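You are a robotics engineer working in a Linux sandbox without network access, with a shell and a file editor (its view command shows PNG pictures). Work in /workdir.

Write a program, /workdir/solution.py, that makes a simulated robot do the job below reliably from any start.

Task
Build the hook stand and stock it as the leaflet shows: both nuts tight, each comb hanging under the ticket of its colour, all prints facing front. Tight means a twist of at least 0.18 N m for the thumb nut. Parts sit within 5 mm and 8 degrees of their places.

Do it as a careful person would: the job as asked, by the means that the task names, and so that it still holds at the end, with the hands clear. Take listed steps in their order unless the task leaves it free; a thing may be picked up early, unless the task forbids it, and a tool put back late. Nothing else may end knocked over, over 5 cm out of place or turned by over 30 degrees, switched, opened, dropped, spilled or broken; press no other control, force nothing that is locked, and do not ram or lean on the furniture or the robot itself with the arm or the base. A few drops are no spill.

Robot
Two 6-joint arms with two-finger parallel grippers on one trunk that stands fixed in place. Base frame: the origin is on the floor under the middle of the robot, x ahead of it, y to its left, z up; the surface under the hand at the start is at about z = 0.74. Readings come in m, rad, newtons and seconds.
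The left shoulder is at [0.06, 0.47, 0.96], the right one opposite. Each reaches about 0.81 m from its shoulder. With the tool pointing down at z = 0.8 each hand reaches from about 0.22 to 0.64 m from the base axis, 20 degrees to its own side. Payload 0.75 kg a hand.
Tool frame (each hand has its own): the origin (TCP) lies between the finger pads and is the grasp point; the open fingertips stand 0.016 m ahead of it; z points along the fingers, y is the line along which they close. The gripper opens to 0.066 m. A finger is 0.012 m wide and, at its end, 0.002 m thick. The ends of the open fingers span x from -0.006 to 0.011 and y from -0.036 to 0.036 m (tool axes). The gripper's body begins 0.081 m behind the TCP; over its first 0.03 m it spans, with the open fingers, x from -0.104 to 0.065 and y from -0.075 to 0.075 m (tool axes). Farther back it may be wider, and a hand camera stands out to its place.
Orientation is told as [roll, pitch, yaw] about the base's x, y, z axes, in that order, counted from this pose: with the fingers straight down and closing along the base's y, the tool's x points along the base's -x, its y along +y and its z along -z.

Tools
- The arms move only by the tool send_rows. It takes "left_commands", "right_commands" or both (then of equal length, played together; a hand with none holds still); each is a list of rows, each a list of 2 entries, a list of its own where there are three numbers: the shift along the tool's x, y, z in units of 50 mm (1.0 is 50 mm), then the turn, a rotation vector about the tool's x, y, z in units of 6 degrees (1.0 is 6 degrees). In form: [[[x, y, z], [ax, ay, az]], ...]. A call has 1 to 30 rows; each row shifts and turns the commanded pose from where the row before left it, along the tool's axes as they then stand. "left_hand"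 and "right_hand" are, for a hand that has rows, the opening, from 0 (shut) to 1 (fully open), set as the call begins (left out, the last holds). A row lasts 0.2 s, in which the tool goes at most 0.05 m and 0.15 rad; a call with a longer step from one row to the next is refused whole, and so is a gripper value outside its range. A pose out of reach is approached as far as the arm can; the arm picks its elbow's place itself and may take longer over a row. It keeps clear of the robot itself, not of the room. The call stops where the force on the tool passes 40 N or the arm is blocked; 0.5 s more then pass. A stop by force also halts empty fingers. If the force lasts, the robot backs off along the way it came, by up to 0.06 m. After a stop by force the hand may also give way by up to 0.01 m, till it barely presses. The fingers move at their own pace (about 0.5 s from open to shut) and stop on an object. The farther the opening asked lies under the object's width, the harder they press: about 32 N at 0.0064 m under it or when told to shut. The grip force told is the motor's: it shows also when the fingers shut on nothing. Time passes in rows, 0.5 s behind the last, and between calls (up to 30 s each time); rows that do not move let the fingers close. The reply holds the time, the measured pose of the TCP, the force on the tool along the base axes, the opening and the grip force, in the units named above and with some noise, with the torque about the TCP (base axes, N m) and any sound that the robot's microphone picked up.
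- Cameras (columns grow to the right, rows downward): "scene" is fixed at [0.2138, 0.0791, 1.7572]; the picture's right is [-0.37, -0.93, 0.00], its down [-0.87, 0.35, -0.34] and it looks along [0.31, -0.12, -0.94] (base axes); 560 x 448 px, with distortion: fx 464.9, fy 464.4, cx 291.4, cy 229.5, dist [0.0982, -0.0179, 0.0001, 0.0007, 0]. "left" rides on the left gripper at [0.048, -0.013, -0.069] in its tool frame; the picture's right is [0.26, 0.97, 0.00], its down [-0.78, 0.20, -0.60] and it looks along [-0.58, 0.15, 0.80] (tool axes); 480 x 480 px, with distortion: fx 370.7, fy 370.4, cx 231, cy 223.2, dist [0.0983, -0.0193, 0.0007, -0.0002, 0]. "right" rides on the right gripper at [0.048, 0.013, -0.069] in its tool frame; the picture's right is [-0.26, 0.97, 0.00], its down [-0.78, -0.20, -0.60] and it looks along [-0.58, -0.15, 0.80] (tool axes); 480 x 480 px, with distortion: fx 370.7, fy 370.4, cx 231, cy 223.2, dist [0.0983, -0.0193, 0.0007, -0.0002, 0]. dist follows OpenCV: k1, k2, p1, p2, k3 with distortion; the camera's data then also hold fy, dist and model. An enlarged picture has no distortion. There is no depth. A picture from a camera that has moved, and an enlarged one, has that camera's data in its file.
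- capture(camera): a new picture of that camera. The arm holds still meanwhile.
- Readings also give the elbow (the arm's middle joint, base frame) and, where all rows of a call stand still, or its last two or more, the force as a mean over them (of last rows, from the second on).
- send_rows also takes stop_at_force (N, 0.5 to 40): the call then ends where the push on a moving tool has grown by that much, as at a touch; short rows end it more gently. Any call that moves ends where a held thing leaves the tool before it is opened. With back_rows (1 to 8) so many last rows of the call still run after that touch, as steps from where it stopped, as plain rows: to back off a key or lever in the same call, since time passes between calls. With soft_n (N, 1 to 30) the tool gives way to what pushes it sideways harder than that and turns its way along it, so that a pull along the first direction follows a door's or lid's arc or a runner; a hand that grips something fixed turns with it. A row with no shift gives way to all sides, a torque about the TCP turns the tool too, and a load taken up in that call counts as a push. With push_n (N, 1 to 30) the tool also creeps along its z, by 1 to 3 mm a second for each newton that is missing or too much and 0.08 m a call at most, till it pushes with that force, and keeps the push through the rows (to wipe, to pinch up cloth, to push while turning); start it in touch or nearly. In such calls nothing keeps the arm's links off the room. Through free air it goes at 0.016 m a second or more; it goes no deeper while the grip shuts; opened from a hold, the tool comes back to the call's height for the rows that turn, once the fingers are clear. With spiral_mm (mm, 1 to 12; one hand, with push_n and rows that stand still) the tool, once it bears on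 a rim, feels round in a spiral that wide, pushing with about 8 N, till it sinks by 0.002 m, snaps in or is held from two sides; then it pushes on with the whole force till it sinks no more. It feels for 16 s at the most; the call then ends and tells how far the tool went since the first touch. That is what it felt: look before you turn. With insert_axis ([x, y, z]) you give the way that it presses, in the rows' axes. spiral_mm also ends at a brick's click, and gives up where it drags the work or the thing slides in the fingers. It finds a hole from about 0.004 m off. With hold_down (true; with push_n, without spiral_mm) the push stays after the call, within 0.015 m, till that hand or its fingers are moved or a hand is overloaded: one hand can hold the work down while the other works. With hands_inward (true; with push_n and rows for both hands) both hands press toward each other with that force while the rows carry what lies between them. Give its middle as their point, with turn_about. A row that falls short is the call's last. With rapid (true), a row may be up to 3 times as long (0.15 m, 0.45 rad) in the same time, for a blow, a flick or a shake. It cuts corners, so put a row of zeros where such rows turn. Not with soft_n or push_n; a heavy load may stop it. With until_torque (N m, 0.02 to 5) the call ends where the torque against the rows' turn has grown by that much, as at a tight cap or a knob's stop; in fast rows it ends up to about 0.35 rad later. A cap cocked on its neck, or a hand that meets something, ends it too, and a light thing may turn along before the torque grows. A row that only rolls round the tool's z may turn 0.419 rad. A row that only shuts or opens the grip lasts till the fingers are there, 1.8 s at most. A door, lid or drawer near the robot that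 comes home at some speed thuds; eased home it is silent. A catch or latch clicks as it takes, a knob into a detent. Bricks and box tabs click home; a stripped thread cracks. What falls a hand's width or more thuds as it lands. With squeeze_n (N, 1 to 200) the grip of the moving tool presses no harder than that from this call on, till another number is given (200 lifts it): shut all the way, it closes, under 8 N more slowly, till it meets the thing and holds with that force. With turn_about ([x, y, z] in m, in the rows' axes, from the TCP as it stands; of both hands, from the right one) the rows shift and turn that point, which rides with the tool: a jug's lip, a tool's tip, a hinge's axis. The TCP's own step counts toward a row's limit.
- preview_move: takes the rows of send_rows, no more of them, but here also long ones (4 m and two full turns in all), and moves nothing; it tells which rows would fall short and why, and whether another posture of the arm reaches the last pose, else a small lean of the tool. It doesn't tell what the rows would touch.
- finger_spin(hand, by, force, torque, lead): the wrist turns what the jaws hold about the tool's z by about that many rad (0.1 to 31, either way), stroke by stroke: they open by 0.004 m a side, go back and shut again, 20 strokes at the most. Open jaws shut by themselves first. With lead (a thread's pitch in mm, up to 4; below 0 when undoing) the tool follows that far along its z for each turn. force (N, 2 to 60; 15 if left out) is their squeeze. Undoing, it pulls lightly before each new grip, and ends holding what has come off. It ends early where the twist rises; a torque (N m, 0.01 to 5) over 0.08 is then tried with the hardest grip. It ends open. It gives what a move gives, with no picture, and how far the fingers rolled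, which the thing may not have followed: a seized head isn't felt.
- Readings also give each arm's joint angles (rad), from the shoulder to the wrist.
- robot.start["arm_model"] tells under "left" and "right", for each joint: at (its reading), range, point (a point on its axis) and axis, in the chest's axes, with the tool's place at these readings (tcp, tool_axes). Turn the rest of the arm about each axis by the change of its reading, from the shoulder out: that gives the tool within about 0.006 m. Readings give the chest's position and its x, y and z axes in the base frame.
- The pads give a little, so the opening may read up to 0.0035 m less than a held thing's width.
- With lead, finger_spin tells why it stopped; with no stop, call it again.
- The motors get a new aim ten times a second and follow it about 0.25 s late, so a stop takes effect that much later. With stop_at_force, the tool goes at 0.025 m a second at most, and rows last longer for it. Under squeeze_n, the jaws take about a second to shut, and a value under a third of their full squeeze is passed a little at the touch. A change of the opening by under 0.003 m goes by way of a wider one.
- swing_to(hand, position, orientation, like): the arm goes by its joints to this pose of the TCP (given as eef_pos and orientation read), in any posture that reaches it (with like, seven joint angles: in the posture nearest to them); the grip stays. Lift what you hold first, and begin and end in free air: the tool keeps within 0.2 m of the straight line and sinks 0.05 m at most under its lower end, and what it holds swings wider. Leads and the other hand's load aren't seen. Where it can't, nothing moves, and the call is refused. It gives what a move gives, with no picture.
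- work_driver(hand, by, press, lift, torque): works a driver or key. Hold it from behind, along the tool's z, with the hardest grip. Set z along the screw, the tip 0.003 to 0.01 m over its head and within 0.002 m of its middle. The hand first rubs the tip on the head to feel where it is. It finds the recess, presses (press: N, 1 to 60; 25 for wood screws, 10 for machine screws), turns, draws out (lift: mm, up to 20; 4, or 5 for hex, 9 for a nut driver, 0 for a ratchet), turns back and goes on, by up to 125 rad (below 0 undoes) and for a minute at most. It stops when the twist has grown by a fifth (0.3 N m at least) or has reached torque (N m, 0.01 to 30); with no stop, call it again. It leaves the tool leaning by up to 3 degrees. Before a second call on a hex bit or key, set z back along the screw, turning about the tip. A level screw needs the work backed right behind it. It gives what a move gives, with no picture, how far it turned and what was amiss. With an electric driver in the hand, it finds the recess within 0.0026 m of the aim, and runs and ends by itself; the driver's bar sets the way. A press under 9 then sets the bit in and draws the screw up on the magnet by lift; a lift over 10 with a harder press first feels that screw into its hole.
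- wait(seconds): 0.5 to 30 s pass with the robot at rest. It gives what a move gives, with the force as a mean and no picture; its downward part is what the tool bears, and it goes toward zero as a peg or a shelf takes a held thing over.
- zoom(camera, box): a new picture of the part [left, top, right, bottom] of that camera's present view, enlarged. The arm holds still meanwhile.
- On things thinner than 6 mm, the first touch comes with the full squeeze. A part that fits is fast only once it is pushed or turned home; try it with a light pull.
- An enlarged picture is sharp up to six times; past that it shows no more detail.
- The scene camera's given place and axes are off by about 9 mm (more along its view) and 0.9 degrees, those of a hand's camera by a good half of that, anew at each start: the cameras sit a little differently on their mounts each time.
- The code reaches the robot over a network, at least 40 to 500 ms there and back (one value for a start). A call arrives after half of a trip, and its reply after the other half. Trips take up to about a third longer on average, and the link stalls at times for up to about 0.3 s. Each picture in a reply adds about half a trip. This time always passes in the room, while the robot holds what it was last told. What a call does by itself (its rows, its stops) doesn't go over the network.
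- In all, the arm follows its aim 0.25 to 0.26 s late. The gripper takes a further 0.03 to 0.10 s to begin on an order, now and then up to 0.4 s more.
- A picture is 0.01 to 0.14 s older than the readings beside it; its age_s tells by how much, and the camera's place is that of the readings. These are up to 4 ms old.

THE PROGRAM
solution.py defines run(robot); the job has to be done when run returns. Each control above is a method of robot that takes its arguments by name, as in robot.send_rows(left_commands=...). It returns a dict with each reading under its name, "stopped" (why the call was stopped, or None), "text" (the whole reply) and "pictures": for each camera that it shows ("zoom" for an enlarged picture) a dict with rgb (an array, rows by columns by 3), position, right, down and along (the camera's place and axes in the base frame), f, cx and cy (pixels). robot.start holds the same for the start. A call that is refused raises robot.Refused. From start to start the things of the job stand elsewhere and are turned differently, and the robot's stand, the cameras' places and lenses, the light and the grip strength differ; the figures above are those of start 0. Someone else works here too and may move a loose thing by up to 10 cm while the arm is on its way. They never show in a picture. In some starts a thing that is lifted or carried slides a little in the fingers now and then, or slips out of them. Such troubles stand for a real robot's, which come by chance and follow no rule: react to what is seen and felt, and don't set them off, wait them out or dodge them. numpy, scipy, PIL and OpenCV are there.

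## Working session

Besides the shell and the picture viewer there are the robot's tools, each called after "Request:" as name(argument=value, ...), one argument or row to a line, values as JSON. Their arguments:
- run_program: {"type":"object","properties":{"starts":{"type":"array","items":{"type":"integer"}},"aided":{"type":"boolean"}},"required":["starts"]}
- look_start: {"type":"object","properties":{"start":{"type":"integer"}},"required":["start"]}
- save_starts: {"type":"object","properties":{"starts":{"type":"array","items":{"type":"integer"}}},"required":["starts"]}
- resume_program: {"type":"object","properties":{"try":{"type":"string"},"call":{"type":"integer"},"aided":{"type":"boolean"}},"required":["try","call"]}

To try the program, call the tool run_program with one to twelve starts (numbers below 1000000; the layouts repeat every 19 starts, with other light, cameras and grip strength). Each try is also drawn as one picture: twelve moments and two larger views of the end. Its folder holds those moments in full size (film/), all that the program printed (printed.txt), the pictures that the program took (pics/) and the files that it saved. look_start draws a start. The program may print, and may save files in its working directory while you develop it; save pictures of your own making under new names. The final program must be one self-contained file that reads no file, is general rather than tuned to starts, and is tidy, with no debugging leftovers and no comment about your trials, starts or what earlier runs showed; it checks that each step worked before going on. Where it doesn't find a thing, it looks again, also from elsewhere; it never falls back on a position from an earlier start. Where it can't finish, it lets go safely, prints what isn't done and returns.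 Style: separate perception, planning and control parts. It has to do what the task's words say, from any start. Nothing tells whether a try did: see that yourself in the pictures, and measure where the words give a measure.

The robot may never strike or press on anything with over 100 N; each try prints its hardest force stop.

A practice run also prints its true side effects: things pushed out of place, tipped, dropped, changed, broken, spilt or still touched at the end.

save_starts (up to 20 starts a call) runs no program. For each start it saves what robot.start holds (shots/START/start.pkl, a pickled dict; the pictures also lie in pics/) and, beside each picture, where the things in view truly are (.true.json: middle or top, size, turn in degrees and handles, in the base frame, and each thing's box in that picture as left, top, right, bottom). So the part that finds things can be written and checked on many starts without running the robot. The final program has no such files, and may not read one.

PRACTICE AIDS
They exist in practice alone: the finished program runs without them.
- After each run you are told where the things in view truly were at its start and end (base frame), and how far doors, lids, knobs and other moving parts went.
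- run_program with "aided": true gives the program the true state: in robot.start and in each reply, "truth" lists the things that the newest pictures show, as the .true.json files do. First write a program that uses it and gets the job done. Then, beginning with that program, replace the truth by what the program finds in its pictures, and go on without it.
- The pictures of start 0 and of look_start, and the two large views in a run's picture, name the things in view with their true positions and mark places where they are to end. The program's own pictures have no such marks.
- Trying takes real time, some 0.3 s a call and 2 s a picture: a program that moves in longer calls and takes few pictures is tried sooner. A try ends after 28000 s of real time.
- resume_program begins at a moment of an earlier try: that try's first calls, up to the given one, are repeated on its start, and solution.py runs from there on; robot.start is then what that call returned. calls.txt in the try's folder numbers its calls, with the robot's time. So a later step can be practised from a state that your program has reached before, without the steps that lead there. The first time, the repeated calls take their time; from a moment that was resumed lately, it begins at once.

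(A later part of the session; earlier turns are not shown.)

```bash
cd /workdir && cat src/e_plan.py
```

```text
# ======================================================================================
# Planning: grasps, routes for the parts, paths for the arms, places to watch from
# ======================================================================================

STANDOFF, LOOK_WIDTH = 45 * MM, 56 * MM

Grasps = namedtuple("Grasps", "poses widths costs")
# A part goes from where it is to a place: the hand's pose on the part, and how wide the jaws open at either end.
Move = namedtuple("Move", "cost part arm grasp width place openings")


def back(distance):
    return pose((0, 0, -distance))


class Blocks:
    """Shapes at their places as six-sided blocks, each with the room that it wants round it."""

    def __init__(self, items):
        self.corners = np.concatenate([apply(T, shape.hulls) for shape, T, _ in items])
        self.normals = np.concatenate([shape.hull_normals @ T[:3, :3].T for shape, T, _ in items])
        self.room = np.concatenate([np.full(len(shape.hulls), room * MM) for shape, _, room in items])
        self.low, self.high = self.corners.min(1), self.corners.max(1)

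    @classmethod
    def of(cls, frames):
        return cls([(frame.shape, frame.world, 0) for frame in frames])

    def clearance(self, other, far=12 * MM):
        """The least gap to other blocks beyond the room wanted, or far if it is more than that."""
        room = self.room[:, None] + other.room
        rough = np.maximum(self.low[:, None] - other.high, other.low - self.high[:, None]).max(2)
        i, j = np.nonzero(rough - room < far)
        if not len(i):
            return far
        own, their = self.normals[i], other.normals[j]
        skew = unit(cross(own[:, :3, None], their[:, None, :3]).reshape(-1, 9, 3) + 1e-9)
        axes = np.concatenate([own, their, skew], 1).transpose(0, 2, 1)
        own, their = self.corners[i] @ axes, other.corners[j] @ axes
        gaps = np.maximum(own.min(1) - their.max(1), their.min(1) - own.max(1)).max(1)
        return min(far, (np.maximum(gaps, rough[i, j]) - room[i, j]).min())


class Planner:
    """Chooses how things are to be done; it moves nothing."""
    RELAY_COST, CONTENT = 2.5, 4.5

    def __init__(self, world, arms, eyes):
        self.world, self.arms, self.eyes = world, arms, eyes
        self.grasp_sets, self.reserved = {}, []

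    def other(self, arm):
        return self.arms[1 - self.arms.index(arm)]

    def obstacles(self, *without, also=()):
        world = self.world
        things = [thing for thing in world.things() if set(without).isdisjoint(thing.chain())]
        held = [arm.held for arm in self.arms if arm.hand not in also]
        return Blocks.of([thing for thing in things if thing not in held] + world.bounds + list(also))

    @staticmethod
    def gripper(arm, T, width, room=(6.0, 1.5)):
        fingers = [(finger.shape, T @ pose((0, sign * width / 2, 0)), room[1])
                   for finger, sign in zip(arm.fingers, (1, -1))]
        return [(arm.hand.shape, T, room[0])] + fingers

    def body(self, arm, T, width, room=(6.0, 1.5)):
        limbs = arm.links.chain(arm.calibration.true_joints(T))
        root = arm.calibration.mounts()[0]
        return self.gripper(arm, T, width, room) + [(limb.shape, root @ P, 15) for limb, P in zip(arm.limbs, limbs)]

    def grasps(self, part):
        """All poses of a hand on a part in which it touches the part with the fingertips alone."""
        if part.kind not in self.grasp_sets:
            found, blocks = [], Blocks([(part.shape, np.eye(4), 0)])
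            pinch = PINCH * (UP if part.kind == "nut" else 1)
            for site, flip, angle in itertools.product(KINDS[part.kind].sites, (1, -1), range(0, 360, 10)):
                across, along = site.axis * flip, rot(site.axis * angle * DEG) @ unit(site.axis * site.axis[2] - UP)
                rotation = np.column_stack([np.cross(across, along), across, along])
                T, width = pose(np.multiply(site.point, MM) - rotation @ pinch, rotation), site.width * MM
                trials = [(0, width + 2 * MM)] + [(d * MM, width + 10 * MM) for d in (0, 15, 30)]
                if all(Blocks(self.gripper(self.arms[0], T @ back(d), w, (5.0, 0.3))).clearance(blocks, MM) > 0
                       for d, w in trials):
                    found.append((T, width, site.cost))
            self.grasp_sets[part.kind] = Grasps(*map(np.array, zip(*found)))
        return self.grasp_sets[part.kind]

    def efforts(self, arm, part, place):
        """For each grasp, how awkward it is to hold the part at a place; infinite where the arm cannot."""
        grasps, seat = self.grasps(part).poses, place.pose()
        hands = seat @ grasps
        strain = arm.strain(np.stack([hands, hands @ back(STANDOFF), place.pose(place.length) @ grasps])).max(0)
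        tilt = np.arccos(np.clip(-hands[:, 2, 2], -1, 1))
        lever = apply(seat, part.shape.balance) - hands[:, :3, 3] - hands[:, :3, :3] @ PINCH
        torque = np.abs((cross(lever, UP) * hands[:, :3, 1]).sum(1)) * KINDS[part.kind].weight / (30 * MM)
        allowed = (strain < 1) & (tilt < 1.6)
        if part.kind == "nut" and place.depth:
            allowed &= grasps[:, 2, 2] < -0.999
        return np.where(allowed, 2.5 * strain ** 2 + 0.4 * tilt ** 2 + torque, np.inf)

    def room(self, arm, part, place, grasp, width, obstacles, picking):
        """What the nearness of other things costs at one end of a move, and the best opening there."""
        hand = place.pose() @ grasp
        marks = np.union1d(place.marks[1:], [place.length / 2])
        least = min(Blocks(self.body(arm, place.pose(s) @ grasp, width)).clearance(obstacles) for s in marks)
        if picking:
            looking = Blocks(self.body(arm, hand @ back(STANDOFF), max(LOOK_WIDTH, width + 10 * MM), (10.0, 5.0)))
            least = min(least, looking.clearance(obstacles))
        options = [(np.inf, 0.0)]
        for extra, cost in ((18 * MM, 0.0), (10 * MM, 0.25)) if least > 0 else ():
            opening = min(width + extra, arm.FULL_WIDTH)
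            gap = min(least, *(Blocks(self.body(arm, hand @ back(d * MM), opening)).clearance(obstacles)
                               for d in (0, 12, 28, 45)))
            if gap > 0:
                options.append((cost + 1.5 * (1 - gap / (12 * MM)) ** 2, opening))
        return min(options)

    def choices(self, part, source, target):
        """Arms, grasps and turns that can take a part from one place to another, the easiest first."""
        found, extra = [], self.grasps(part).costs
        for arm in self.arms:
            first = self.efforts(arm, part, source) + extra
            for turn in part.turns if np.isfinite(first).any() else ():
                place = target.turned(target.seat @ turn)
                costs = first + self.efforts(arm, part, place)
                found += [(costs[index], arm, index, place) for index in np.nonzero(np.isfinite(costs))[0]]
        return sorted(found, key=lambda choice: choice[0])

    def move(self, part, source, target, obstacles):
        """The best move between two places, or None."""
        grasps, best, picks = self.grasps(part), None, {}
        for cost, arm, index, place in self.choices(part, source, target)[:150]:
            if best and cost > best.cost - 0.3:
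                break
            grasp, width = grasps.poses[index], grasps.widths[index]
            if (arm, index) not in picks:
                picks[arm, index] = self.room(arm, part, source, grasp, width, obstacles, True)
            pick_cost, pick_opening = picks[arm, index]
            if cost + pick_cost < (best.cost if best else np.inf):
                place_cost, place_opening = self.room(arm, part, place, grasp, width, obstacles, False)
                if cost + pick_cost + place_cost < (best.cost if best else np.inf):
                    best = Move(cost + pick_cost + place_cost, part, arm, grasp, width, place,
                                (pick_opening, place_opening))
        return best

    def source(self, part, obstacles):
        """The place that a part must be taken from, or None if something lies over it."""
        source = part.place.turned(part.local)
        lifts = np.arange(source.depth + 8 * MM, source.length, 6 * MM)
        free = all(Blocks([(part.shape, source.pose(s), 0)]).clearance(obstacles, MM) > -MM for s in lifts)
        return source if free else None

    def route(self, part, target):
        """The first move on the best way of a part to a place, by way of another place if need be; or None."""
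        obstacles = self.obstacles(part)
        source = self.source(part, obstacles)
        best = source and self.move(part, source, target, obstacles)
        if source and not (best and best.cost < self.CONTENT):
            relays = [place for place in self.world.targets(part.kind) if part.kind != "nut" and place
                      and not self.world.sitting(place, part.kind) and gap_between(place.pose(), target.pose())[0] > 0.01]
            detour = self.detour(part, source, relays + self.spots(part, obstacles), target, obstacles, obstacles)
            if detour and not (best and best.cost < detour.cost):
                return detour
        return best

    def detour(self, part, source, relays, target, obstacles, later):
        """The move to the best of these places from which the part can go on to the target."""
        extra = self.grasps(part).costs
        ends = [{arm: np.min([self.efforts(arm, part, end.turned(end.seat @ turn)) for turn in turns], 0) + extra
                 for arm in self.arms} for end, turns in ((source, part.turns[:1]), (target, part.turns))]
        ranked, best = [], None
        for relay in relays:
            there = {arm: np.min([self.efforts(arm, part, relay.turned(relay.seat @ turn)) for turn in part.turns], 0)
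                     for arm in self.arms}
            cost = sum(min((end[arm] + there[arm]).min() for arm in self.arms) for end in ends)
            ranked.append((cost + self.RELAY_COST + (not relay.depth) * KINDS[part.kind].weight, relay))
        for cost, relay in sorted(ranked, key=lambda entry: entry[0])[:25]:
            if cost == np.inf or (best and cost > best.cost - 1.0):
                break
            first = self.move(part, source, relay, obstacles)
            second = first and self.move(part, first.place, target, later)
            if second and not (best and best.cost < first.cost + second.cost + self.RELAY_COST):
                best = first._replace(cost=first.cost + second.cost + self.RELAY_COST)
        return best

    def spots(self, part, obstacles):
        """Free places on the table and the mats where a part can be set down."""
        world, found = self.world, []
        if part.kind in ("panel", "comb", "ticket", "sign"):
            return found
        lies = [T for T in part.lies if tilt_of(T) < (0.01 if part.kind != "hook" else 1.6)]
        yaws, step = {"bar": ((0, 90), 35), "hook": (range(0, 360, 60), 95)}.get(part.kind, ((0,), 45))
        across = [*range(-5, 470, step), *range(-5 - step, -440, -step), -458, 470]
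        for x, y, yaw, lie in itertools.product(range(-136, 130, step), across, yaws, lies):
            T = world.table.world @ at(x, y, 0, yaw) @ lie
            corners = apply(T, part.shape.bounds)
            middle = corners.mean(0)
            corners += unit(corners - middle) * 10 * MM
            grounds = [world.ground(corner) for corner in corners]
            kit = apply(inv(world.table.world), corners) / MM
            if np.ptp(grounds) < MM and kit[:, 0].min() > TABLE_FRONT and kit[:, 1].min() > TABLE_END:
                T = shifted(T, UP * (grounds[0] - TABLE_HEIGHT))
                blocks = Blocks([(part.shape, shifted(T, UP * 15 * MM), 14)])
                if all(blocks.clearance(others, MM) > 0 for others in [obstacles, *self.reserved]):
                    found.append(Place(world.table, inv(world.table.world) @ T))
        return found

    def stow(self, part, target, built, gone=()):
        """The move to a spot that is not reserved; best to one from which it can go on once these parts are built."""
        obstacles = self.obstacles(part, *gone)
        source, spots = self.source(part, obstacles), self.spots(part, obstacles)
        if not source:
            return None
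        best = self.detour(part, source, spots, target, obstacles, self.obstacles(part, self.world.base, *gone, also=built))
        if not best:
            spots.sort(key=lambda spot: min([choice[0] for choice in self.choices(part, source, spot)], default=np.inf))
            best = next(filter(None, (self.move(part, source, spot, obstacles) for spot in spots[:25])), None)
        return best

    def base_goal(self):
        """Where the stand faces the robot with all its places in reach of the hands."""
        x, y, _ = apply(inv(self.world.table.world), [0.38, 0.0, TABLE_HEIGHT]) / MM
        return self.world.table.world @ at(max(x, TABLE_FRONT + 80), np.clip(y, MATS_Y[1][1] + 186, MATS_Y[0][0] - 186))

    def base_way(self):
        """Poses that lead the base to its goal. A wide turn is made midway between the mats.

        Half a turn goes the way round in which the arm that has farther to reach ends up with the nearer end.
        """
        start, goal = self.world.base.world, self.base_goal()
        yaw, turn = yaw_of(start), wrap(yaw_of(goal) - yaw_of(start))
        stops = [(*start[:2, 3], yaw), (*goal[:2, 3], yaw + turn)]
        if abs(turn) > 25 * DEG:
            x, y, _ = apply(self.world.table.world, np.array([8, (MATS_Y[0][0] + MATS_Y[1][1]) / 2, 0]) * MM)
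            if abs(turn) > 160 * DEG and turn * y < 0:
                turn -= np.sign(turn) * 2 * np.pi
            stops[1:] = [(x, y, yaw), (x, y, yaw + turn), (*goal[:2, 3], yaw + turn)]
        way = stops[:1]
        for first, last in zip(stops, stops[1:]):
            change = np.subtract(last, first)
            count = round((np.linalg.norm(change[:2]) + 0.17 * abs(change[2])) / 0.015)
            way += [first + change * (k + 1) / count for k in range(count)]
        return np.array([pose((x, y, TABLE_HEIGHT), about_z(yaw)) for x, y, yaw in way])

    def coverage(self, arm, way):
        """For each grasp on the base, its cost and how many poses of a way the arm can follow with it."""
        base = self.world.base
        hands = way[:, None] @ self.grasps(base).poses
        strain = np.maximum(arm.strain(hands), arm.strain(hands @ back(STANDOFF)))
        jumps = np.abs(np.diff(arm.calibration.true_joints(hands), axis=0, prepend=np.nan)).max(2) > 0.6
        costs = 0.5 * self.efforts(arm, base, base.place.turned(base.local)) + self.grasps(base).costs
        return costs, np.cumprod((strain < 0.95) & ~jumps, 0).sum(0)

    def tow(self, arm, index, way, obstacles):
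        """A hand's part in sliding the base, and the hand's blocks for as long as it has room on the way."""
        base, bodies = self.world.base, []
        grasp, width = self.grasps(base).poses[index], self.grasps(base).widths[index]
        cost, opening = self.room(arm, base, base.place.turned(base.local), grasp, width, obstacles, True)
        for T in way if cost < np.inf else ():
            body = Blocks([item for d in (0, STANDOFF) for item in self.body(arm, T @ grasp @ back(d), opening, (10, 3))])
            if body.clearance(obstacles, MM) < 0:
                break
            bodies.append(body)
        return Move(cost, base, arm, grasp, width, None, (opening, opening)), bodies

    def slide(self, way):
        """The grips that take the heavy base farthest along a way, and the poses that they cover.

        The last grasp of each arm stands for none: one hand alone only draws the base nearer, by its middle.
        """
        obstacles, points = self.obstacles(self.world.base), self.grasps(self.world.base).poses[:, :2, 3]
        (left, left_counts), (right, right_counts) = (self.coverage(arm, way) for arm in self.arms)
        costs = np.full((len(points) + 1,) * 2, np.inf)
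        costs[:-1, :-1] = (left[:, None] + right + 1.0 / (np.linalg.norm(points[:, None] - points, axis=2) + 0.01)
                           + np.linalg.norm(points[:, None] + points, axis=2) / 0.12)
        costs[:-1, -1], costs[-1, :-1] = (cost + 16 + np.abs(points[:, 1]) / 0.02 for cost in (left, right))
        counts, tows = np.minimum.outer(np.append(left_counts, 5), np.append(right_counts, 5)), {}
        for _ in range(400):
            scores = np.where(counts >= min(3, len(way)), costs - 0.4 * counts, np.inf)
            pair = np.unravel_index(scores.argmin(), scores.shape)
            if scores[pair] == np.inf:
                break
            team, count = [(arm, k) for arm, k in zip(self.arms, pair) if k < len(points)], counts[pair]
            for arm, k in set(team) - set(tows):
                line = counts[k] if arm is self.arms[0] else counts[:, k]
                tows[arm, k] = self.tow(arm, k, way[:line.max()], obstacles)
                np.minimum(line, len(tows[arm, k][1]), out=line)
            if counts[pair] == count and len(team) == 2:
                apart = [a.clearance(b, MM) > 0 for a, b in zip(*(tows[member][1] for member in team))]
                counts[pair] = np.cumprod(apart).sum()
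            if counts[pair] == count:
                return [tows[member][0] for member in team], way[:count]
        raise Trouble("there is no way to slide the base")

    def posture(self, arm, joints, width):
        """An arm on its way, with what it holds."""
        upper, fore, T = arm.calibration.chain(joints)
        items = self.gripper(arm, T, width, (6.0, 3.0)) + [(limb.shape, P, 15) for limb, P in zip(arm.limbs, (upper, fore))]
        return Blocks(items + ([(arm.held.shape, T @ arm.held.local, 4)] if arm.held else []))

    def path(self, arm, goal, width):
        """Postures that lead to the goal with straight, free legs between them; or None."""
        obstacles, ends = self.obstacles(also=self.other(arm).body), [arm.joints, goal]
        tight = [min(self.posture(arm, end, width).clearance(obstacles) - MM, 0) for end in ends]
        if tight[1] < -5 * MM:
            return None
        nodes = ends + [via for end in ends for via in self.vias(arm, end)] + [self.parking(arm)]
        marks = [apply(arm.calibration.tool(end), PINCH) for end in ends]

        def free(a, b):
            shift, turn = gap_between(arm.links.tool(a), arm.links.tool(b))
            count = int((shift + 0.17 * turn + 0.1 * np.abs(b - a).max()) / (12 * MM)) + 2
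            for share in sorted(np.linspace(0, 1, count), key=lambda share: (share * 7 + 0.5) % 1):
                joints = a + (b - a) * share
                tip = apply(arm.calibration.tool(joints), PINCH)
                need = min(20 * MM, *(least + 0.3 * max(np.linalg.norm(tip - mark) - 15 * MM, 0)
                                      for least, mark in zip(tight, marks)))
                if self.posture(arm, joints, width).clearance(obstacles, 21 * MM) < need:
                    return False
            return True

        def length(a, b):
            return 0.3 + np.abs((b - a) * [2, 2, 1.5, 0.7, 0.7, 0.7]).max()

        done, queue = set(), [(0.0, 0.0, [0])]
        while queue:
            _, cost, trail = heapq.heappop(queue)
            if trail[-1] in done or (len(trail) > 1 and not free(nodes[trail[-2]], nodes[trail[-1]])):
                continue
            if trail[-1] == 1:
                return [nodes[k] for k in trail[1:]]
            done.add(trail[-1])
            for k in set(range(len(nodes))) - done:
                total = cost + length(nodes[trail[-1]], nodes[k])
                heapq.heappush(queue, (total + (k != 1) * length(nodes[k], goal), total, trail + [k]))
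        return None

    @staticmethod
    def vias(arm, joints):
        """Postures above and behind a posture, with the hand turned the same way."""
        T = arm.calibration.tool(joints)
        inward = unit((arm.links.shoulder - T[:3, 3] + T[:3, 2] * arm.links.hand) * [1, 1, 0])
        shifts = [UP * up + inward * pull for up, pull in ((0.04, 0.005), (0.09, 0.02), (0.15, 0.05), (0.24, 0.12))]
        shifts += [-T[:3, 2] * 0.06, [-0.06, 0, 0.02], inward * 0.12 + UP * 0.06]
        vias = [arm.calibration.joints_for(shifted(T, shift)) for shift in shifts]
        return [via for via in vias if arm.links.strain(via) < 1.3 and np.abs(via - joints).max() < 1.3]

    def parking(self, arm):
        """A folded posture in which the arm hides least of the table from the scene camera."""
        spots = np.array(list(itertools.product(np.arange(0.25, 0.7, 0.04), np.arange(-0.56, 0.57, 0.04), [0.76])))
        camera, options = self.eyes.scene_camera.world, []
        seen = apply(inv(camera), spots)
        for waist in (-0.3, 0.1, 0.5, 0.9, 1.3, 1.7):
            joints = np.array([arm.sign * waist, -0.6, 1.95, 0.0, 1.6, 0.0])
            body = [Frame("", T, None, frame.shape) for frame, T in zip(arm.body, arm.links.chain(joints))]
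            hidden = (Caster(camera, body).cast(seen[:, :2] / seen[:, 2:])[0] < 8).sum()
            options.append((hidden + 3 * waist, joints))
        return min(options, key=lambda option: option[0])[1]

    def viewpoints(self, arm, point, distances, heights):
        """Poses of a hand whose camera looks at a point: the easiest one for each place of the camera."""
        found = []
        for distance, height, bearing in itertools.product(distances, heights, range(0, 360, 20)):
            along = about_z(bearing * DEG) @ about_y(height * DEG) @ X
            right = unit(np.cross(along, UP))
            camera = pose(point - along * distance, np.column_stack([right, np.cross(along, right), along]))
            hands = np.array([camera @ at(yaw=roll) for roll in range(0, 360, 30)]) @ inv(arm.camera.local)
            strain = arm.strain(hands) + 0.1 * np.abs(arm.calibration.true_joints(hands) - arm.joints).max(1)
            found += [[hands[k] for k in np.argsort(strain)[:4] if strain[k] < 0.9]]
        return [hands for hands in found if hands]

    def inspections(self, arm):
        """Poses, well clear of all things, from which a hand's camera sees its own side of the kit in different ways."""
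        obstacles, chosen = self.obstacles(also=self.other(arm).body), []
        for x, y in ((0, 290), (110, 280), (60, 120), (0, 210)):
            point = apply(self.world.table.world, np.array([x, arm.sign * y, 20]) * MM)
            hands = [T for group in self.viewpoints(arm, point, (0.27,), (45, 65)) for T in group
                     if Blocks(self.body(arm, T, arm.FULL_WIDTH, (45.0, 45.0))).clearance(obstacles, MM) > 0]
            if hands:
                postures = arm.calibration.true_joints(np.array(hands))
                known = arm.calibration.true_joints(np.array([arm.hand.world, *chosen]))
                novelty = np.linalg.norm(postures[:, None] - known, axis=2).min(1)
                chosen.append(hands[np.argmin(np.abs(novelty - 1.3) + arm.links.strain(postures))])
        return chosen

    def lookout(self, watcher, part, place, avoid=None):
        """Where the free hand best sees a held part at the mouth of a place; None if it may stay where it is."""
        worker, eyes = self.other(watcher), self.eyes
        hands = [place.pose(s) @ inv(part.local) for s in (0, place.length)]
        hands += [hands[0] @ back(STANDOFF)] + [hands[0] @ at(yaw=yaw) for yaw in (-70, 70) if part.kind == "nut"]
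        busy = Blocks([item for T in hands for item in self.body(worker, T, 0.04, (12.0, 12.0))])
        obstacles, tips = self.obstacles(also=worker.body), apply(place.pose(place.depth), part.tips)
        free = {part: eyes.doubt_of(part), worker.hand: doubt(2, 0.3), watcher.hand: doubt(2, 0.3),
                place.parent: eyes.doubt_of(place.parent)}
        subjects = [part, *(thing for thing in place.parent.chain() if thing is not self.world.table)]
        scenery = [thing for thing in eyes.scenery() if thing not in watcher.body]
        fit = Fit([eyes.lenses[worker], *eyes.foreseen(None, tips)], subjects, scenery, free, limit=80)
        known, now = np.eye(24) + 0.3 * fit.foresee(), watcher.hand.local

        def blur(T):
            watcher.hand.local = T
            fit.views = eyes.foreseen(watcher, tips)
            fit.normal = known + fit.foresee()
            watcher.hand.local = now
            return np.mean([np.linalg.norm(fit.spread(part, place.parent, tip)[:3] * [1, 1, 0.5]) for tip in part.tips])

        def clear(T):
            blocks = Blocks(self.body(watcher, T, watcher.FULL_WIDTH, (22.0, 22.0)))
            return blocks.clearance(obstacles, MM) > 0 and blocks.clearance(busy, MM) > 0

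        options = [(0.8 * blur(now), None)] if clear(now) and avoid is None else []
        for hands in self.viewpoints(watcher, tips.mean(0), (0.2, 0.3), (12, 30, 50)):
            T = next(filter(clear, hands), None)
            if T is not None and (avoid is None or gap_between(T, avoid)[0] > 0.06):
                options.append((blur(T), T))
        if not options:
            raise Trouble(f"there is no place from which to watch the {part.name}")
        return min(options, key=lambda option: option[0])[1]
```

```bash
cd /workdir && cat src/g_skills.py src/h_job.py dev/hooks.py exp/go.py
```

```text
# ======================================================================================
# Control: taking parts and putting them in
# ======================================================================================

class Hands:
    """Carries out the planner's moves, looking before and after each touch."""

    def __init__(self, world, arms, eyes, planner):
        self.world, self.arms, self.eyes, self.planner = world, arms, eyes, planner

    def go(self, arm, goal, width=None):
        """Takes an arm to a posture; the other arm makes way if it has to."""
        widest, other = max(arm.width, width or 0), self.planner.other(arm)
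        path = self.planner.path(arm, goal, widest)
        if path is None and not other.held:
            for joints in self.planner.path(other, self.planner.parking(other), other.width) or ():
                other.follow([joints])
            path = self.planner.path(arm, goal, widest)
        if path is None:
            raise Trouble(f"there is no free way for the {arm.side} arm")
        for joints in path:
            arm.follow([joints], 0.7 if arm.held else 1.0, width)

    def travel(self, arm, T, width=None):
        self.go(arm, arm.calibration.joints_for(T), width)

    def park(self, *arms):
        for arm in arms or self.arms:
            if np.abs(arm.joints - self.planner.parking(arm)).max() > 0.1:
                self.go(arm, self.planner.parking(arm))

    def approach(self, arm, part, grasp, opening):
        """Brings the open fingers round a part."""
        planned = part.world
        self.travel(arm, planned @ grasp @ back(STANDOFF), max(LOOK_WIDTH, opening))
        for distances in ((STANDOFF, 24 * MM, 14 * MM), (8 * MM, 3 * MM, 0.0)):
            views = [self.eyes.capture(arm)]
            if not part.place.depth:
                views += self.eyes.zooms(None, [apply(part.world @ grasp, PINCH)], 0.2)
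            if not self.eyes.sight(views, part):
                if distances[0] == STANDOFF:
                    raise Missing(part)
                continue
            shift, turn = gap_between(planned @ grasp, part.world @ grasp)
            if shift > 10 * MM or turn > 12 * DEG:
                raise Trouble(f"the {part.name} lies otherwise than thought")
            for distance in distances:
                if distance == STANDOFF:
                    arm.follow(arm.line(part.world @ grasp @ back(STANDOFF - 8 * MM)), 0.5, opening)
                else:
                    arm.step_to(part.world @ grasp @ back(distance))
        for _ in range(2):
            if np.linalg.norm(apply(arm.hand.world, PINCH) - apply(part.world @ grasp, PINCH)) > 1.8 * MM:
                arm.step_to(part.world @ grasp)

    def grip(self, move):
        arm, part = move.arm, move.part
        self.approach(arm, part, move.grasp, move.openings[0])
        arm.set_width(0.0)
        if not -5 * MM < arm.width - move.width < 3.5 * MM:
            self.withdraw(arm, move.openings[0])
            raise Trouble(f"the fingers did not close on the {part.name} as they should")

    def slide(self, moves, way):
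        """Draws the base through these poses; the hands aim ahead of it by as much as it takes to move it."""
        base = self.world.base
        for move in moves:
            self.grip(move)
        holds = {move.arm: inv(base.world) @ move.arm.hand.world for move in moves}
        ahead, limit = np.zeros(6), doubt((35, 35, 0), (0, 0, 10)).sizes
        for T in [*way[1:], *[way[-1]] * 4]:
            free = steer({arm: twisted(T, ahead) @ hold for arm, hold in holds.items()})
            self.world.lay(base, self.held_base(holds))
            error = twist_between(base.world, T)
            if not free or np.linalg.norm(error[:3]) > 35 * MM or self.near(base.world, way[-1], 0.4):
                break
            ahead = np.clip(ahead + 0.6 * error, -limit, limit)
        steer({arm: arm.hand.world for arm in holds})
        for move in moves:
            self.withdraw(move.arm, move.openings[1])

    @staticmethod
    def near(T, goal, scale=1.0):
        shift, turn = gap_between(T, goal)
        return shift < 12 * MM * scale and turn < 3 * DEG * scale

    @staticmethod
    def held_base(holds):
        """The level pose of the base that agrees best with the hands that hold it."""
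        own = np.array([hold[:3, 3] + side * Y for hold in holds.values() for side in (-0.01, 0.01)])
        seen = np.array([apply(arm.hand.world @ inv(hold), points)
                         for (arm, hold), points in zip(holds.items(), own.reshape(-1, 2, 3))]).reshape(-1, 3)
        own, seen = (points[:, :2] @ [1, 1j] for points in (own, seen))
        turn = np.angle(np.vdot(own - own.mean(), seen - seen.mean()))
        origin = seen.mean() - own.mean() * np.exp(1j * turn)
        return pose((origin.real, origin.imag, TABLE_HEIGHT), about_z(turn))

    def pick(self, move):
        arm, part = move.arm, move.part
        self.grip(move)
        source, hand = part.place.turned(part.local), arm.hand.world
        lifts = [shifted(hand, source.offset(s)) for s in source.marks[1:]]
        self.take_hold(arm, part, move.grasp)
        arm.follow(arm.line(*lifts), 0.25)

    @staticmethod
    def take_hold(arm, part, grasp):
        """Notes that a part is held: the pads have centred it and turned it square to themselves."""
        part.attach(arm.hand)
        part.place, arm.held = None, part
        error = twist_between(pose(PINCH), part.local @ grasp @ pose(PINCH)) * [1, 0, 1, 0, 1, 0]
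        part.local = twisted(pose(PINCH), error) @ inv(grasp @ pose(PINCH))

    def withdraw(self, arm, opening):
        arm.set_width(opening)
        arm.follow(arm.line(arm.hand.world @ back(STANDOFF)), 0.35)

    def watch(self, arm, part, place, wide):
        """Measures a held part against a place with all three cameras."""
        eyes, watcher = self.eyes, self.planner.other(arm)
        tips = (apply(part.world, part.tips) + apply(place.pose(place.depth), part.tips)) / 2
        views = eyes.zooms(None, tips, eyes.FIELD) + eyes.zooms(watcher, tips, eyes.FIELD)
        views += [eyes.capture(watcher)] if wide else []
        if not eyes.sight(views + [eyes.capture(arm)], part, [place.parent]):
            raise Missing(part)

    @staticmethod
    def offsets(part, place):
        """How far each tip of a held part lies beside the way."""
        return apply(part.world, part.tips) - apply(place.pose(place.progress(part)), part.tips)

    def glide(self, arm, part, place, distances):
        """Steps along the way; a small error is only partly taken out, lest the sticky joints hunt."""
        point = apply(part.local, part.tips.mean(0))
        lean = min(0.5 * DEG, 0.5 * MM / (np.ptp(part.tips, axis=0).max() / 2 + 1e-6))
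        for distance in distances:
            error = self.offsets(part, place).mean(0)
            aim = shifted(place.pose(distance), 0.3 * error * (np.linalg.norm(error) < 1.5 * MM))
            arm.step_to(aim @ inv(part.local), point, lean)

    def line_up(self, arm, part, place):
        """Brings a held part to just before the mouth of a place."""
        for attempt in range(4):
            steps = place.depth + np.array([30, 20, 13, 8.5, 5.5, 3.5]) * MM
            self.glide(arm, part, place, steps[steps < place.progress(part) - MM])
            if not attempt:
                self.watch(arm, part, place, False)
            for _ in range(3):
                error, distance = np.linalg.norm(self.offsets(part, place), axis=1).max(), place.progress(part)
                if error < (0.8 + 0.25 * attempt) * MM * place.play:
                    return
                if distance > place.depth + 0.8 * MM:
                    self.glide(arm, part, place, [max(distance - MM, place.depth + 0.3 * MM)])
            self.glide(arm, part, place, [place.depth + 14 * MM])
        raise Trouble(f"the {part.name} could not be lined up")

    def push_home(self, arm, part, place):
        """Goes on along the way till the part is home or stuck, and eases off; gives the distance that is left."""
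        stalls, lag = 0, arm.lag
        for _ in range(30):
            before = place.progress(part)
            inside = place.depth - before
            step = 3 * MM if inside < 5 * MM or stalls else np.clip(before - MM, 3 * MM, 9 * MM)
            if inside < 1.5 * MM or place.play > 1:
                self.glide(arm, part, place, [before - step])
            else:
                arm.step_to(shifted(arm.hand.world, place.offset(before - step) - place.offset(before)))
            after = place.progress(part)
            stalls = stalls + 1 if before - after < 0.35 * step else 0
            lag = lag if stalls else arm.lag
            if stalls >= (1 if after < 1.5 * MM else 3) or after < (0.8 * MM if place.play > 1 else -1.5 * MM):
                break
        if stalls:
            arm.ease(lag)
        return place.progress(part)

    def insert(self, arm, part, place):
        watcher, tried = self.planner.other(arm), None
        self.travel(arm, place.pose(place.length) @ inv(part.local))
        for attempt in range(4):
            if attempt % 2 == 0:
                lookout = self.planner.lookout(watcher, part, place, tried)
                if lookout is not None:
                    self.travel(watcher, lookout, watcher.FULL_WIDTH)
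                tried = watcher.hand.world
            self.watch(arm, part, place, True)
            self.line_up(arm, part, place)
            if self.push_home(arm, part, place) < 3 * MM or (part.kind == "nut"):
                return
            self.watch(arm, part, place, False)
            if place.progress(part) < 3 * MM:
                return
            self.glide(arm, part, place, [*place.marks[place.marks > place.progress(part)]])
        raise Trouble(f"the {part.name} does not go in")

    def set_down(self, arm, part, place):
        self.travel(arm, place.pose(place.length) @ inv(part.local))
        views = [self.eyes.capture(arm)] + self.eyes.zooms(None, [part.world[:3, 3]], 3 * part.shape.radius)
        if not self.eyes.sight(views, part):
            raise Missing(part)
        self.glide(arm, part, place, [12 * MM, 6 * MM])
        self.push_home(arm, part, place)

    def release(self, move):
        arm, part, place = move.arm, move.part, move.place
        if place.depth:
            self.world.put(part, place)
        else:
            self.world.lay(part, shifted(place.pose(), self.offsets(part, place).mean(0)))
        arm.held = None
        self.withdraw(arm, move.openings[1])

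    def check(self, arm, part, place):
        """Looks at a part that was let go."""
        eyes, points = self.eyes, apply(part.world, np.vstack([part.shape.middle, part.tips]))
        views = eyes.zooms(None, points, eyes.FIELD) + [eyes.capture(arm)]
        views += eyes.zooms(self.planner.other(arm), points, eyes.FIELD) if place.depth else []
        if not eyes.sight(views, part):
            raise Missing(part)

    def carry(self, move):
        arm, part, place = move.arm, move.part, move.place
        self.pick(move)
        if place.depth:
            self.insert(arm, part, place)
        else:
            self.set_down(arm, part, place)
        self.release(move)
        self.check(arm, part, place)


# ======================================================================================
# The job
# ======================================================================================

class Job:
    def __init__(self, robot):
        self.world, self.arms = World(), [Arm(robot, side) for side in ("left", "right")]
        self.eyes = Eyes(robot, self.world, self.arms)
        self.planner = Planner(self.world, self.arms, self.eyes)
        self.hands = Hands(self.world, self.arms, self.eyes, self.planner)

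    def survey(self):
        world, eyes = self.world, self.eyes
        for arm in self.arms:
            arm.follow([self.planner.parking(arm)], width=arm.FULL_WIDTH)
        views = eyes.find_kit()
        eyes.check_holders(views)
        for part in world.parts:
            if not part.parent:
                eyes.search(views, part)

    def calibrate(self):
        for arm in self.arms:
            looks = []
            for T in self.planner.inspections(arm):
                self.hands.travel(arm, T, arm.FULL_WIDTH)
                looks.append((self.eyes.capture(arm), arm.joints))
            if not self.eyes.calibrate(arm, looks):
                raise Trouble(f"the {arm.side} hand's camera does not see the kit")
            self.hands.park(arm)

    def clear_way(self, way):
        """Puts aside the loose parts that lie where the base has to pass; the long bar has first choice of a spot."""
        world, planner = self.world, self.planner
        swept, stand = Blocks([(world.base.shape, T, 10) for T in way]), world.finished(way[-1])

        def stow(part, gone=()):
            if not part.parent or all(Blocks.of([part]).clearance(zone, MM) > 0 for zone in planner.reserved):
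                return None
            built = [done for done in stand.parts if world.STEPS.index(done.kind) < world.STEPS.index(part.kind)]
            further_left = sum(other.world[1, 3] > part.world[1, 3] for other in world.of_kind(part.kind))
            move = planner.stow(part, stand.targets(part.kind)[further_left], built, gone)
            if not move:
                raise Trouble(f"the {part.name} cannot be put out of the base's way")
            return move

        (bar,), small = world.of_kind("bar"), world.of_kind("nut") + world.of_kind("hook")
        planner.reserved = [swept]
        foreseen = stow(bar, [part for part in small if part.place and not part.place.depth])
        for part in small + [bar]:
            kept = [Blocks([(bar.shape, foreseen.place.pose(), 20)])] if foreseen and part is not bar else []
            planner.reserved = [swept] + kept
            move = stow(part)
            if move:
                self.hands.carry(move)
        planner.reserved = []

    def move_base(self):
        world, planner, eyes = self.world, self.planner, self.eyes
        self.clear_way(planner.base_way())
        moves, way = planner.slide(planner.base_way())
        self.hands.slide(moves, way)
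        views = eyes.zooms(None, [world.base.world[:3, 3]], 0.45) + [eyes.capture(move.arm) for move in moves]
        if eyes.measure(views, [world.base], 3.0).seen[world.base] < eyes.SEEN:
            raise Missing(world.base)

    def open_places(self):
        """The leaflet's places that are not yet properly filled, in order, each with the parts that may fill it."""
        world = self.world
        for kind in world.STEPS[1:]:
            places = world.targets(kind)[::-1 if kind in ("upright", "ticket") else 1]
            homes = [place and world.home(place, kind) for place in places]
            for place, part in zip(places, homes):
                if not part:
                    yield kind, place, [part for part in world.of_kind(kind)
                                        if part not in homes and (not place or part.colour == place.colour)]

    def advance(self):
        """Does the next thing that is to be done; tells whether there was one."""
        world, planner = self.world, self.planner
        if not self.hands.near(world.base.world, planner.base_goal()) and not any(
                part.parent is world.base for part in world.parts):
            self.move_base()
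            return True
        for kind, place, parts in self.open_places():
            moves = [move for part in parts if part.parent and (move := planner.route(part, place))]
            if not moves:
                raise Trouble(f"no {kind} can be brought to its place")
            self.hands.carry(min(moves, key=lambda move: move.cost))
            return True
        return False


# ---------------------------------------------------------------- development only
import pickle, time, io, os, traceback
np.set_printoptions(precision=1, suppress=True, linewidth=220)
U = np.array([1e3, 1e3, 1e3, 57.3, 57.3, 57.3])
DEV = dict(calls=0, looks=0, truth={}, t=0.0, t0=time.time(), job=None, save=True)


class _P(pickle.Pickler):
    def persistent_id(self, o):
        if isinstance(o, type) and globals().get(o.__name__) is o and o.__module__ == Frame.__module__: return ("class", o.__name__)
        if isinstance(o, Shape):
            for k, v in SHAPES.items():
                if v is o: return ("shape", k)
        if isinstance(o, Spy): return ("robot", 0)
        if isinstance(o, np.ndarray) and o.ndim == 3 and o.shape[0] > 300 and o.shape[1] > 300 and o.dtype == np.float32:
            return ("image", DEV.setdefault("images", {}).get(id(o)))
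        if o is DEV["job"].planner.grasp_sets: return ("dict", 0)


def dump(name, what):
    with open(name, "wb") as f: _P(f).dump(what)


def undump(name, robot=None):
    class _U(pickle.Unpickler):
        def persistent_load(self, p):
            k, v = p
            if k == "image":
                import glob
                files = sorted((f for f in glob.glob(os.path.dirname(name) + "/pics/*.png") if "/000_" not in f), key=lambda f: int(os.path.basename(f).split("_")[0]))
                f = v and int(v.split("_")[0]) < len(files) and files[int(v.split("_")[0])]
                if not f or not os.path.exists(f): return None
                return cv2.GaussianBlur(cv2.imread(f)[..., ::-1].astype(np.float32), (0, 0), 0.8)
            return {"class": lambda: globals()[v], "shape": lambda: SHAPES[v], "robot": lambda: robot, "dict": dict}[k]()
    return _U(open(name, "rb")).load()


class Spy:
    Refused = None
    def __init__(self, robot):
        self.robot, self.start, self.Refused = robot, robot.start, robot.Refused
        self.note(robot.start)
    def note(self, r):
        DEV["t"] = r.get("time_s", DEV["t"])
        if r.get("truth"): DEV["truth"] = r["truth"]
    def __getattr__(self, name):
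        def call(**kw):
            r = getattr(self.robot, name)(**kw)
            DEV["calls"] += 1; self.note(r)
            if r.get("pictures"):
                DEV["pics"] = DEV.get("pics", -1) + 1
                DEV["last_pic"] = f"{DEV['pics']:03d}_{next(iter(r['pictures']))}.png"
            if r.get("stopped"): say("STOPPED", name, r["stopped"])
            for line in r["text"].splitlines():
                if "sound" in line.lower() or "heard" in line.lower() or "microphone" in line.lower(): say("SOUND", line)
            if name in ("finger_spin",) or "push_n" in kw or "until_torque" in kw: say(name, {k: v for k, v in kw.items() if "commands" not in k}, "|".join(l for l in r["text"].splitlines() if not l.startswith(("left_", "right_", "chest", "time_s"))))
            return r
        return call


def say(*a):
    print(f"[{DEV['calls']} {DEV['t']:.0f}s {time.time() - DEV['t0']:.0f}r]", *a, flush=True)


def wrap_(cls, name):
    def deco(f):
        old = getattr(cls, name)
        setattr(cls, name, lambda self, *a, **k: f(old, self, *a, **k))
    return deco


def brief(T): return np.r_[T[:3, 3] * 1e3, yaw_of(T) / DEG, tilt_of(T) / DEG]


@wrap_(Eyes, "take")
def _(old, self, arm, reply):
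    v = old(self, arm, reply); v.name = DEV.get("last_pic"); DEV.setdefault("images", {})[id(v.image)] = v.name
    return v


@wrap_(Eyes, "measure")
def _(old, self, views, focus=(), scale=1.0):
    DEV["looks"] += 1; n = DEV["looks"]; t = time.process_time()
    if DEV["save"]: dump(f"look{n:03d}.pkl", (DEV["job"], views, focus, scale))
    frames = [a.hand for a in self.arms] + [p for p in dict.fromkeys([*focus, self.world.base]) if p.parent]
    before = [f.local for f in frames]
    fit = old(self, views, focus, scale); DEV["fit"] = fit
    moves = [f"{f.name} {twist_between(b, f.local) * U}" for f, b in zip(frames, before) if np.abs(b - f.local).max() > 2e-4]
    say(f" look{n} x{scale}", " ".join(f"{getattr(v, 'name', '')[:-4]}:{fit.support(view=v):.2f}/{fit.count(view=v)}" for v in views),
        "|", " ".join(f"{p.name}:{fit.seen[p]:.2f}/{fit.count(p)}" for p in focus), "|", "; ".join(moves), f"{time.process_time() - t:.1f}s")
    return fit


@wrap_(Eyes, "search")
def _(old, self, views, part):
    t = time.process_time(); DEV["looks"] += 1
    if DEV["save"]: dump(f"look{DEV['looks']:03d}.pkl", (DEV["job"], views, part, None))
    r = old(self, views, part); say(f" search{DEV['looks']}", part.name, r and brief(part.world), f"{time.process_time() - t:.1f}s"); return r


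@wrap_(Hands, "carry")
def _(old, self, m):
    H, P = m.part.world @ m.grasp, m.place.pose() @ m.grasp
    say("CARRY", m.part.name, m.arm.side, f"cost {m.cost:.2f} width {m.width * 1e3:.0f} open {np.array(m.openings) * 1e3} from", brief(m.part.world), "to", brief(m.place.pose()),
        "depth", round(m.place.depth * 1e3), "z", H[:3, 2] * 10, P[:3, 2] * 10, "xz", H[2, 0].round(1), f"strain {m.arm.strain(H):.2f} {m.arm.strain(P):.2f}")
    old(self, m)
    say(" done; misfit", np.array(m.place.misfit(m.part)) * [1e3, 57.3])


@wrap_(Arm, "step_to")
def _(old, self, T, point=PINCH, *a):
    old(self, T, point, *a); p = self.held; place = DEV.get("place")
    extra = f"s {place.progress(p) * 1e3:.1f} off {Hands.offsets(p, place).ravel() * 1e3}" if p and place and p.kind != "base" else ""
    say("   step err", (apply(self.hand.world, point) - apply(T, point)) * 1e3, f"{gap_between(T, self.hand.world)[1] / DEG:.1f}d", "lag", self.lag * 1e3, "F", np.array(self.reply[self.side + "_ft_force"]), extra)


@wrap_(Arm, "set_width")
def _(old, self, w):
    old(self, w); say(f"  width {w * 1e3:.1f} -> {self.width * 1e3:.1f} force {self.reply[self.side + '_gripper_force']}")


for _n in ("insert", "set_down"):
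    @wrap_(Hands, _n)
    def _(old, self, arm, part, place):
        DEV["place"] = place; return old(self, arm, part, place)


@wrap_(Hands, "watch")
def _(old, self, arm, part, place, *a):
    old(self, arm, part, place, *a)
    say(f"  watch: s {place.progress(part) * 1e3:.1f} off", self.offsets(part, place).ravel() * 1e3, f"turn {place.misfit(part)[1] / DEG:.1f}", "spread", DEV["fit"].spread(part, place.parent, part.tips[0]) * U * 10)


for _n in ("path", "lookout", "route"):
    @wrap_(Planner, _n)
    def _(old, self, *a, _n=_n, **k):
        t = time.process_time(); r = old(self, *a, **k); t = time.process_time() - t
        if _n == "path": say("  path", a[0].side, r and len(r), f"{t:.1f}s")
        if _n == "lookout": say("  lookout", r is not None and (r @ a[0].camera.local)[:3, 3] * 1e3 - a[2].pose()[:3, 3] * 1e3, f"{t:.1f}s")
        if _n == "route": say(" route", a[0].name, r and round(r.cost, 2), f"{t:.1f}s")
        return r


def checkpoint(tag=""):
    dump(f"state{DEV['calls']:04d}.pkl", DEV["job"]); say("CHECKPOINT", DEV["calls"], tag)


def begin(robot, state=None):
    spy = Spy(robot)
    if state:
        DEV["job"] = job = undump(state, spy); DEV["calls"] = DEV["first"] = int(state[-8:-4])
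        if KEEP_NUMBERS: DEV["first"] = 0
    else:
        DEV["job"] = job = Job(spy)
    return job


KEEP_NUMBERS = False


_steer = steer
def steer(aims):
    r = _steer(aims)
    say("   steer", *[f"{a.side[0]} off {twist_between(a.hand.world, T)[[0, 1, 2, 5]] * U[[0, 1, 2, 5]]} F {np.array(a.reply[a.side + '_ft_force'])} w {a.width * 1e3:.0f}" for a, T in aims.items()])
    return r


@wrap_(Hands, "slide")
def _(old, self, moves, way):
    say("SLIDE", brief(way[0]), "to", brief(way[-1]), [(m.arm.side, np.round(apply(m.grasp, PINCH) * 1e3).tolist(), m.grasp[:3, 2].round(1).tolist()) for m in moves])
    old(self, moves, way); say(" slid to", brief(self.world.base.world))


_print = print
def print(*a, **k):
    with open("log.txt", "a") as f: _print(*a, file=f)
    if not str(a[0]).startswith("[") or any(w in str(a[1:2]) for w in LOUD): _print(*a, **k)
LOUD = ("STOPPED", "SOUND", "TROUBLE")


def run(robot):
    job = begin(robot, STATE)
    try:
        if not STATE:
            job.survey(); job.calibrate(); checkpoint('calibrated')
        patch(job)
        troubles = 0
        while True:
            kind = next(job.open_places(), ['end'])[0]
            if kind == UNTIL and (kind != 'upright' or job.hands.near(job.world.base.world, job.planner.base_goal())): break
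            try:
                if not job.advance(): break
                checkpoint(kind)
            except Trouble as t:
                troubles += 1
                if 'otherwise' not in str(t) or troubles > 5: raise
                say("TROUBLE", t)
    except Exception as t:
        _print("FAILED", repr(t), [f"{f.name}:{f.lineno}" for f in traceback.extract_tb(t.__traceback__) if f.name not in ("_", "<lambda>")][-5:])
```

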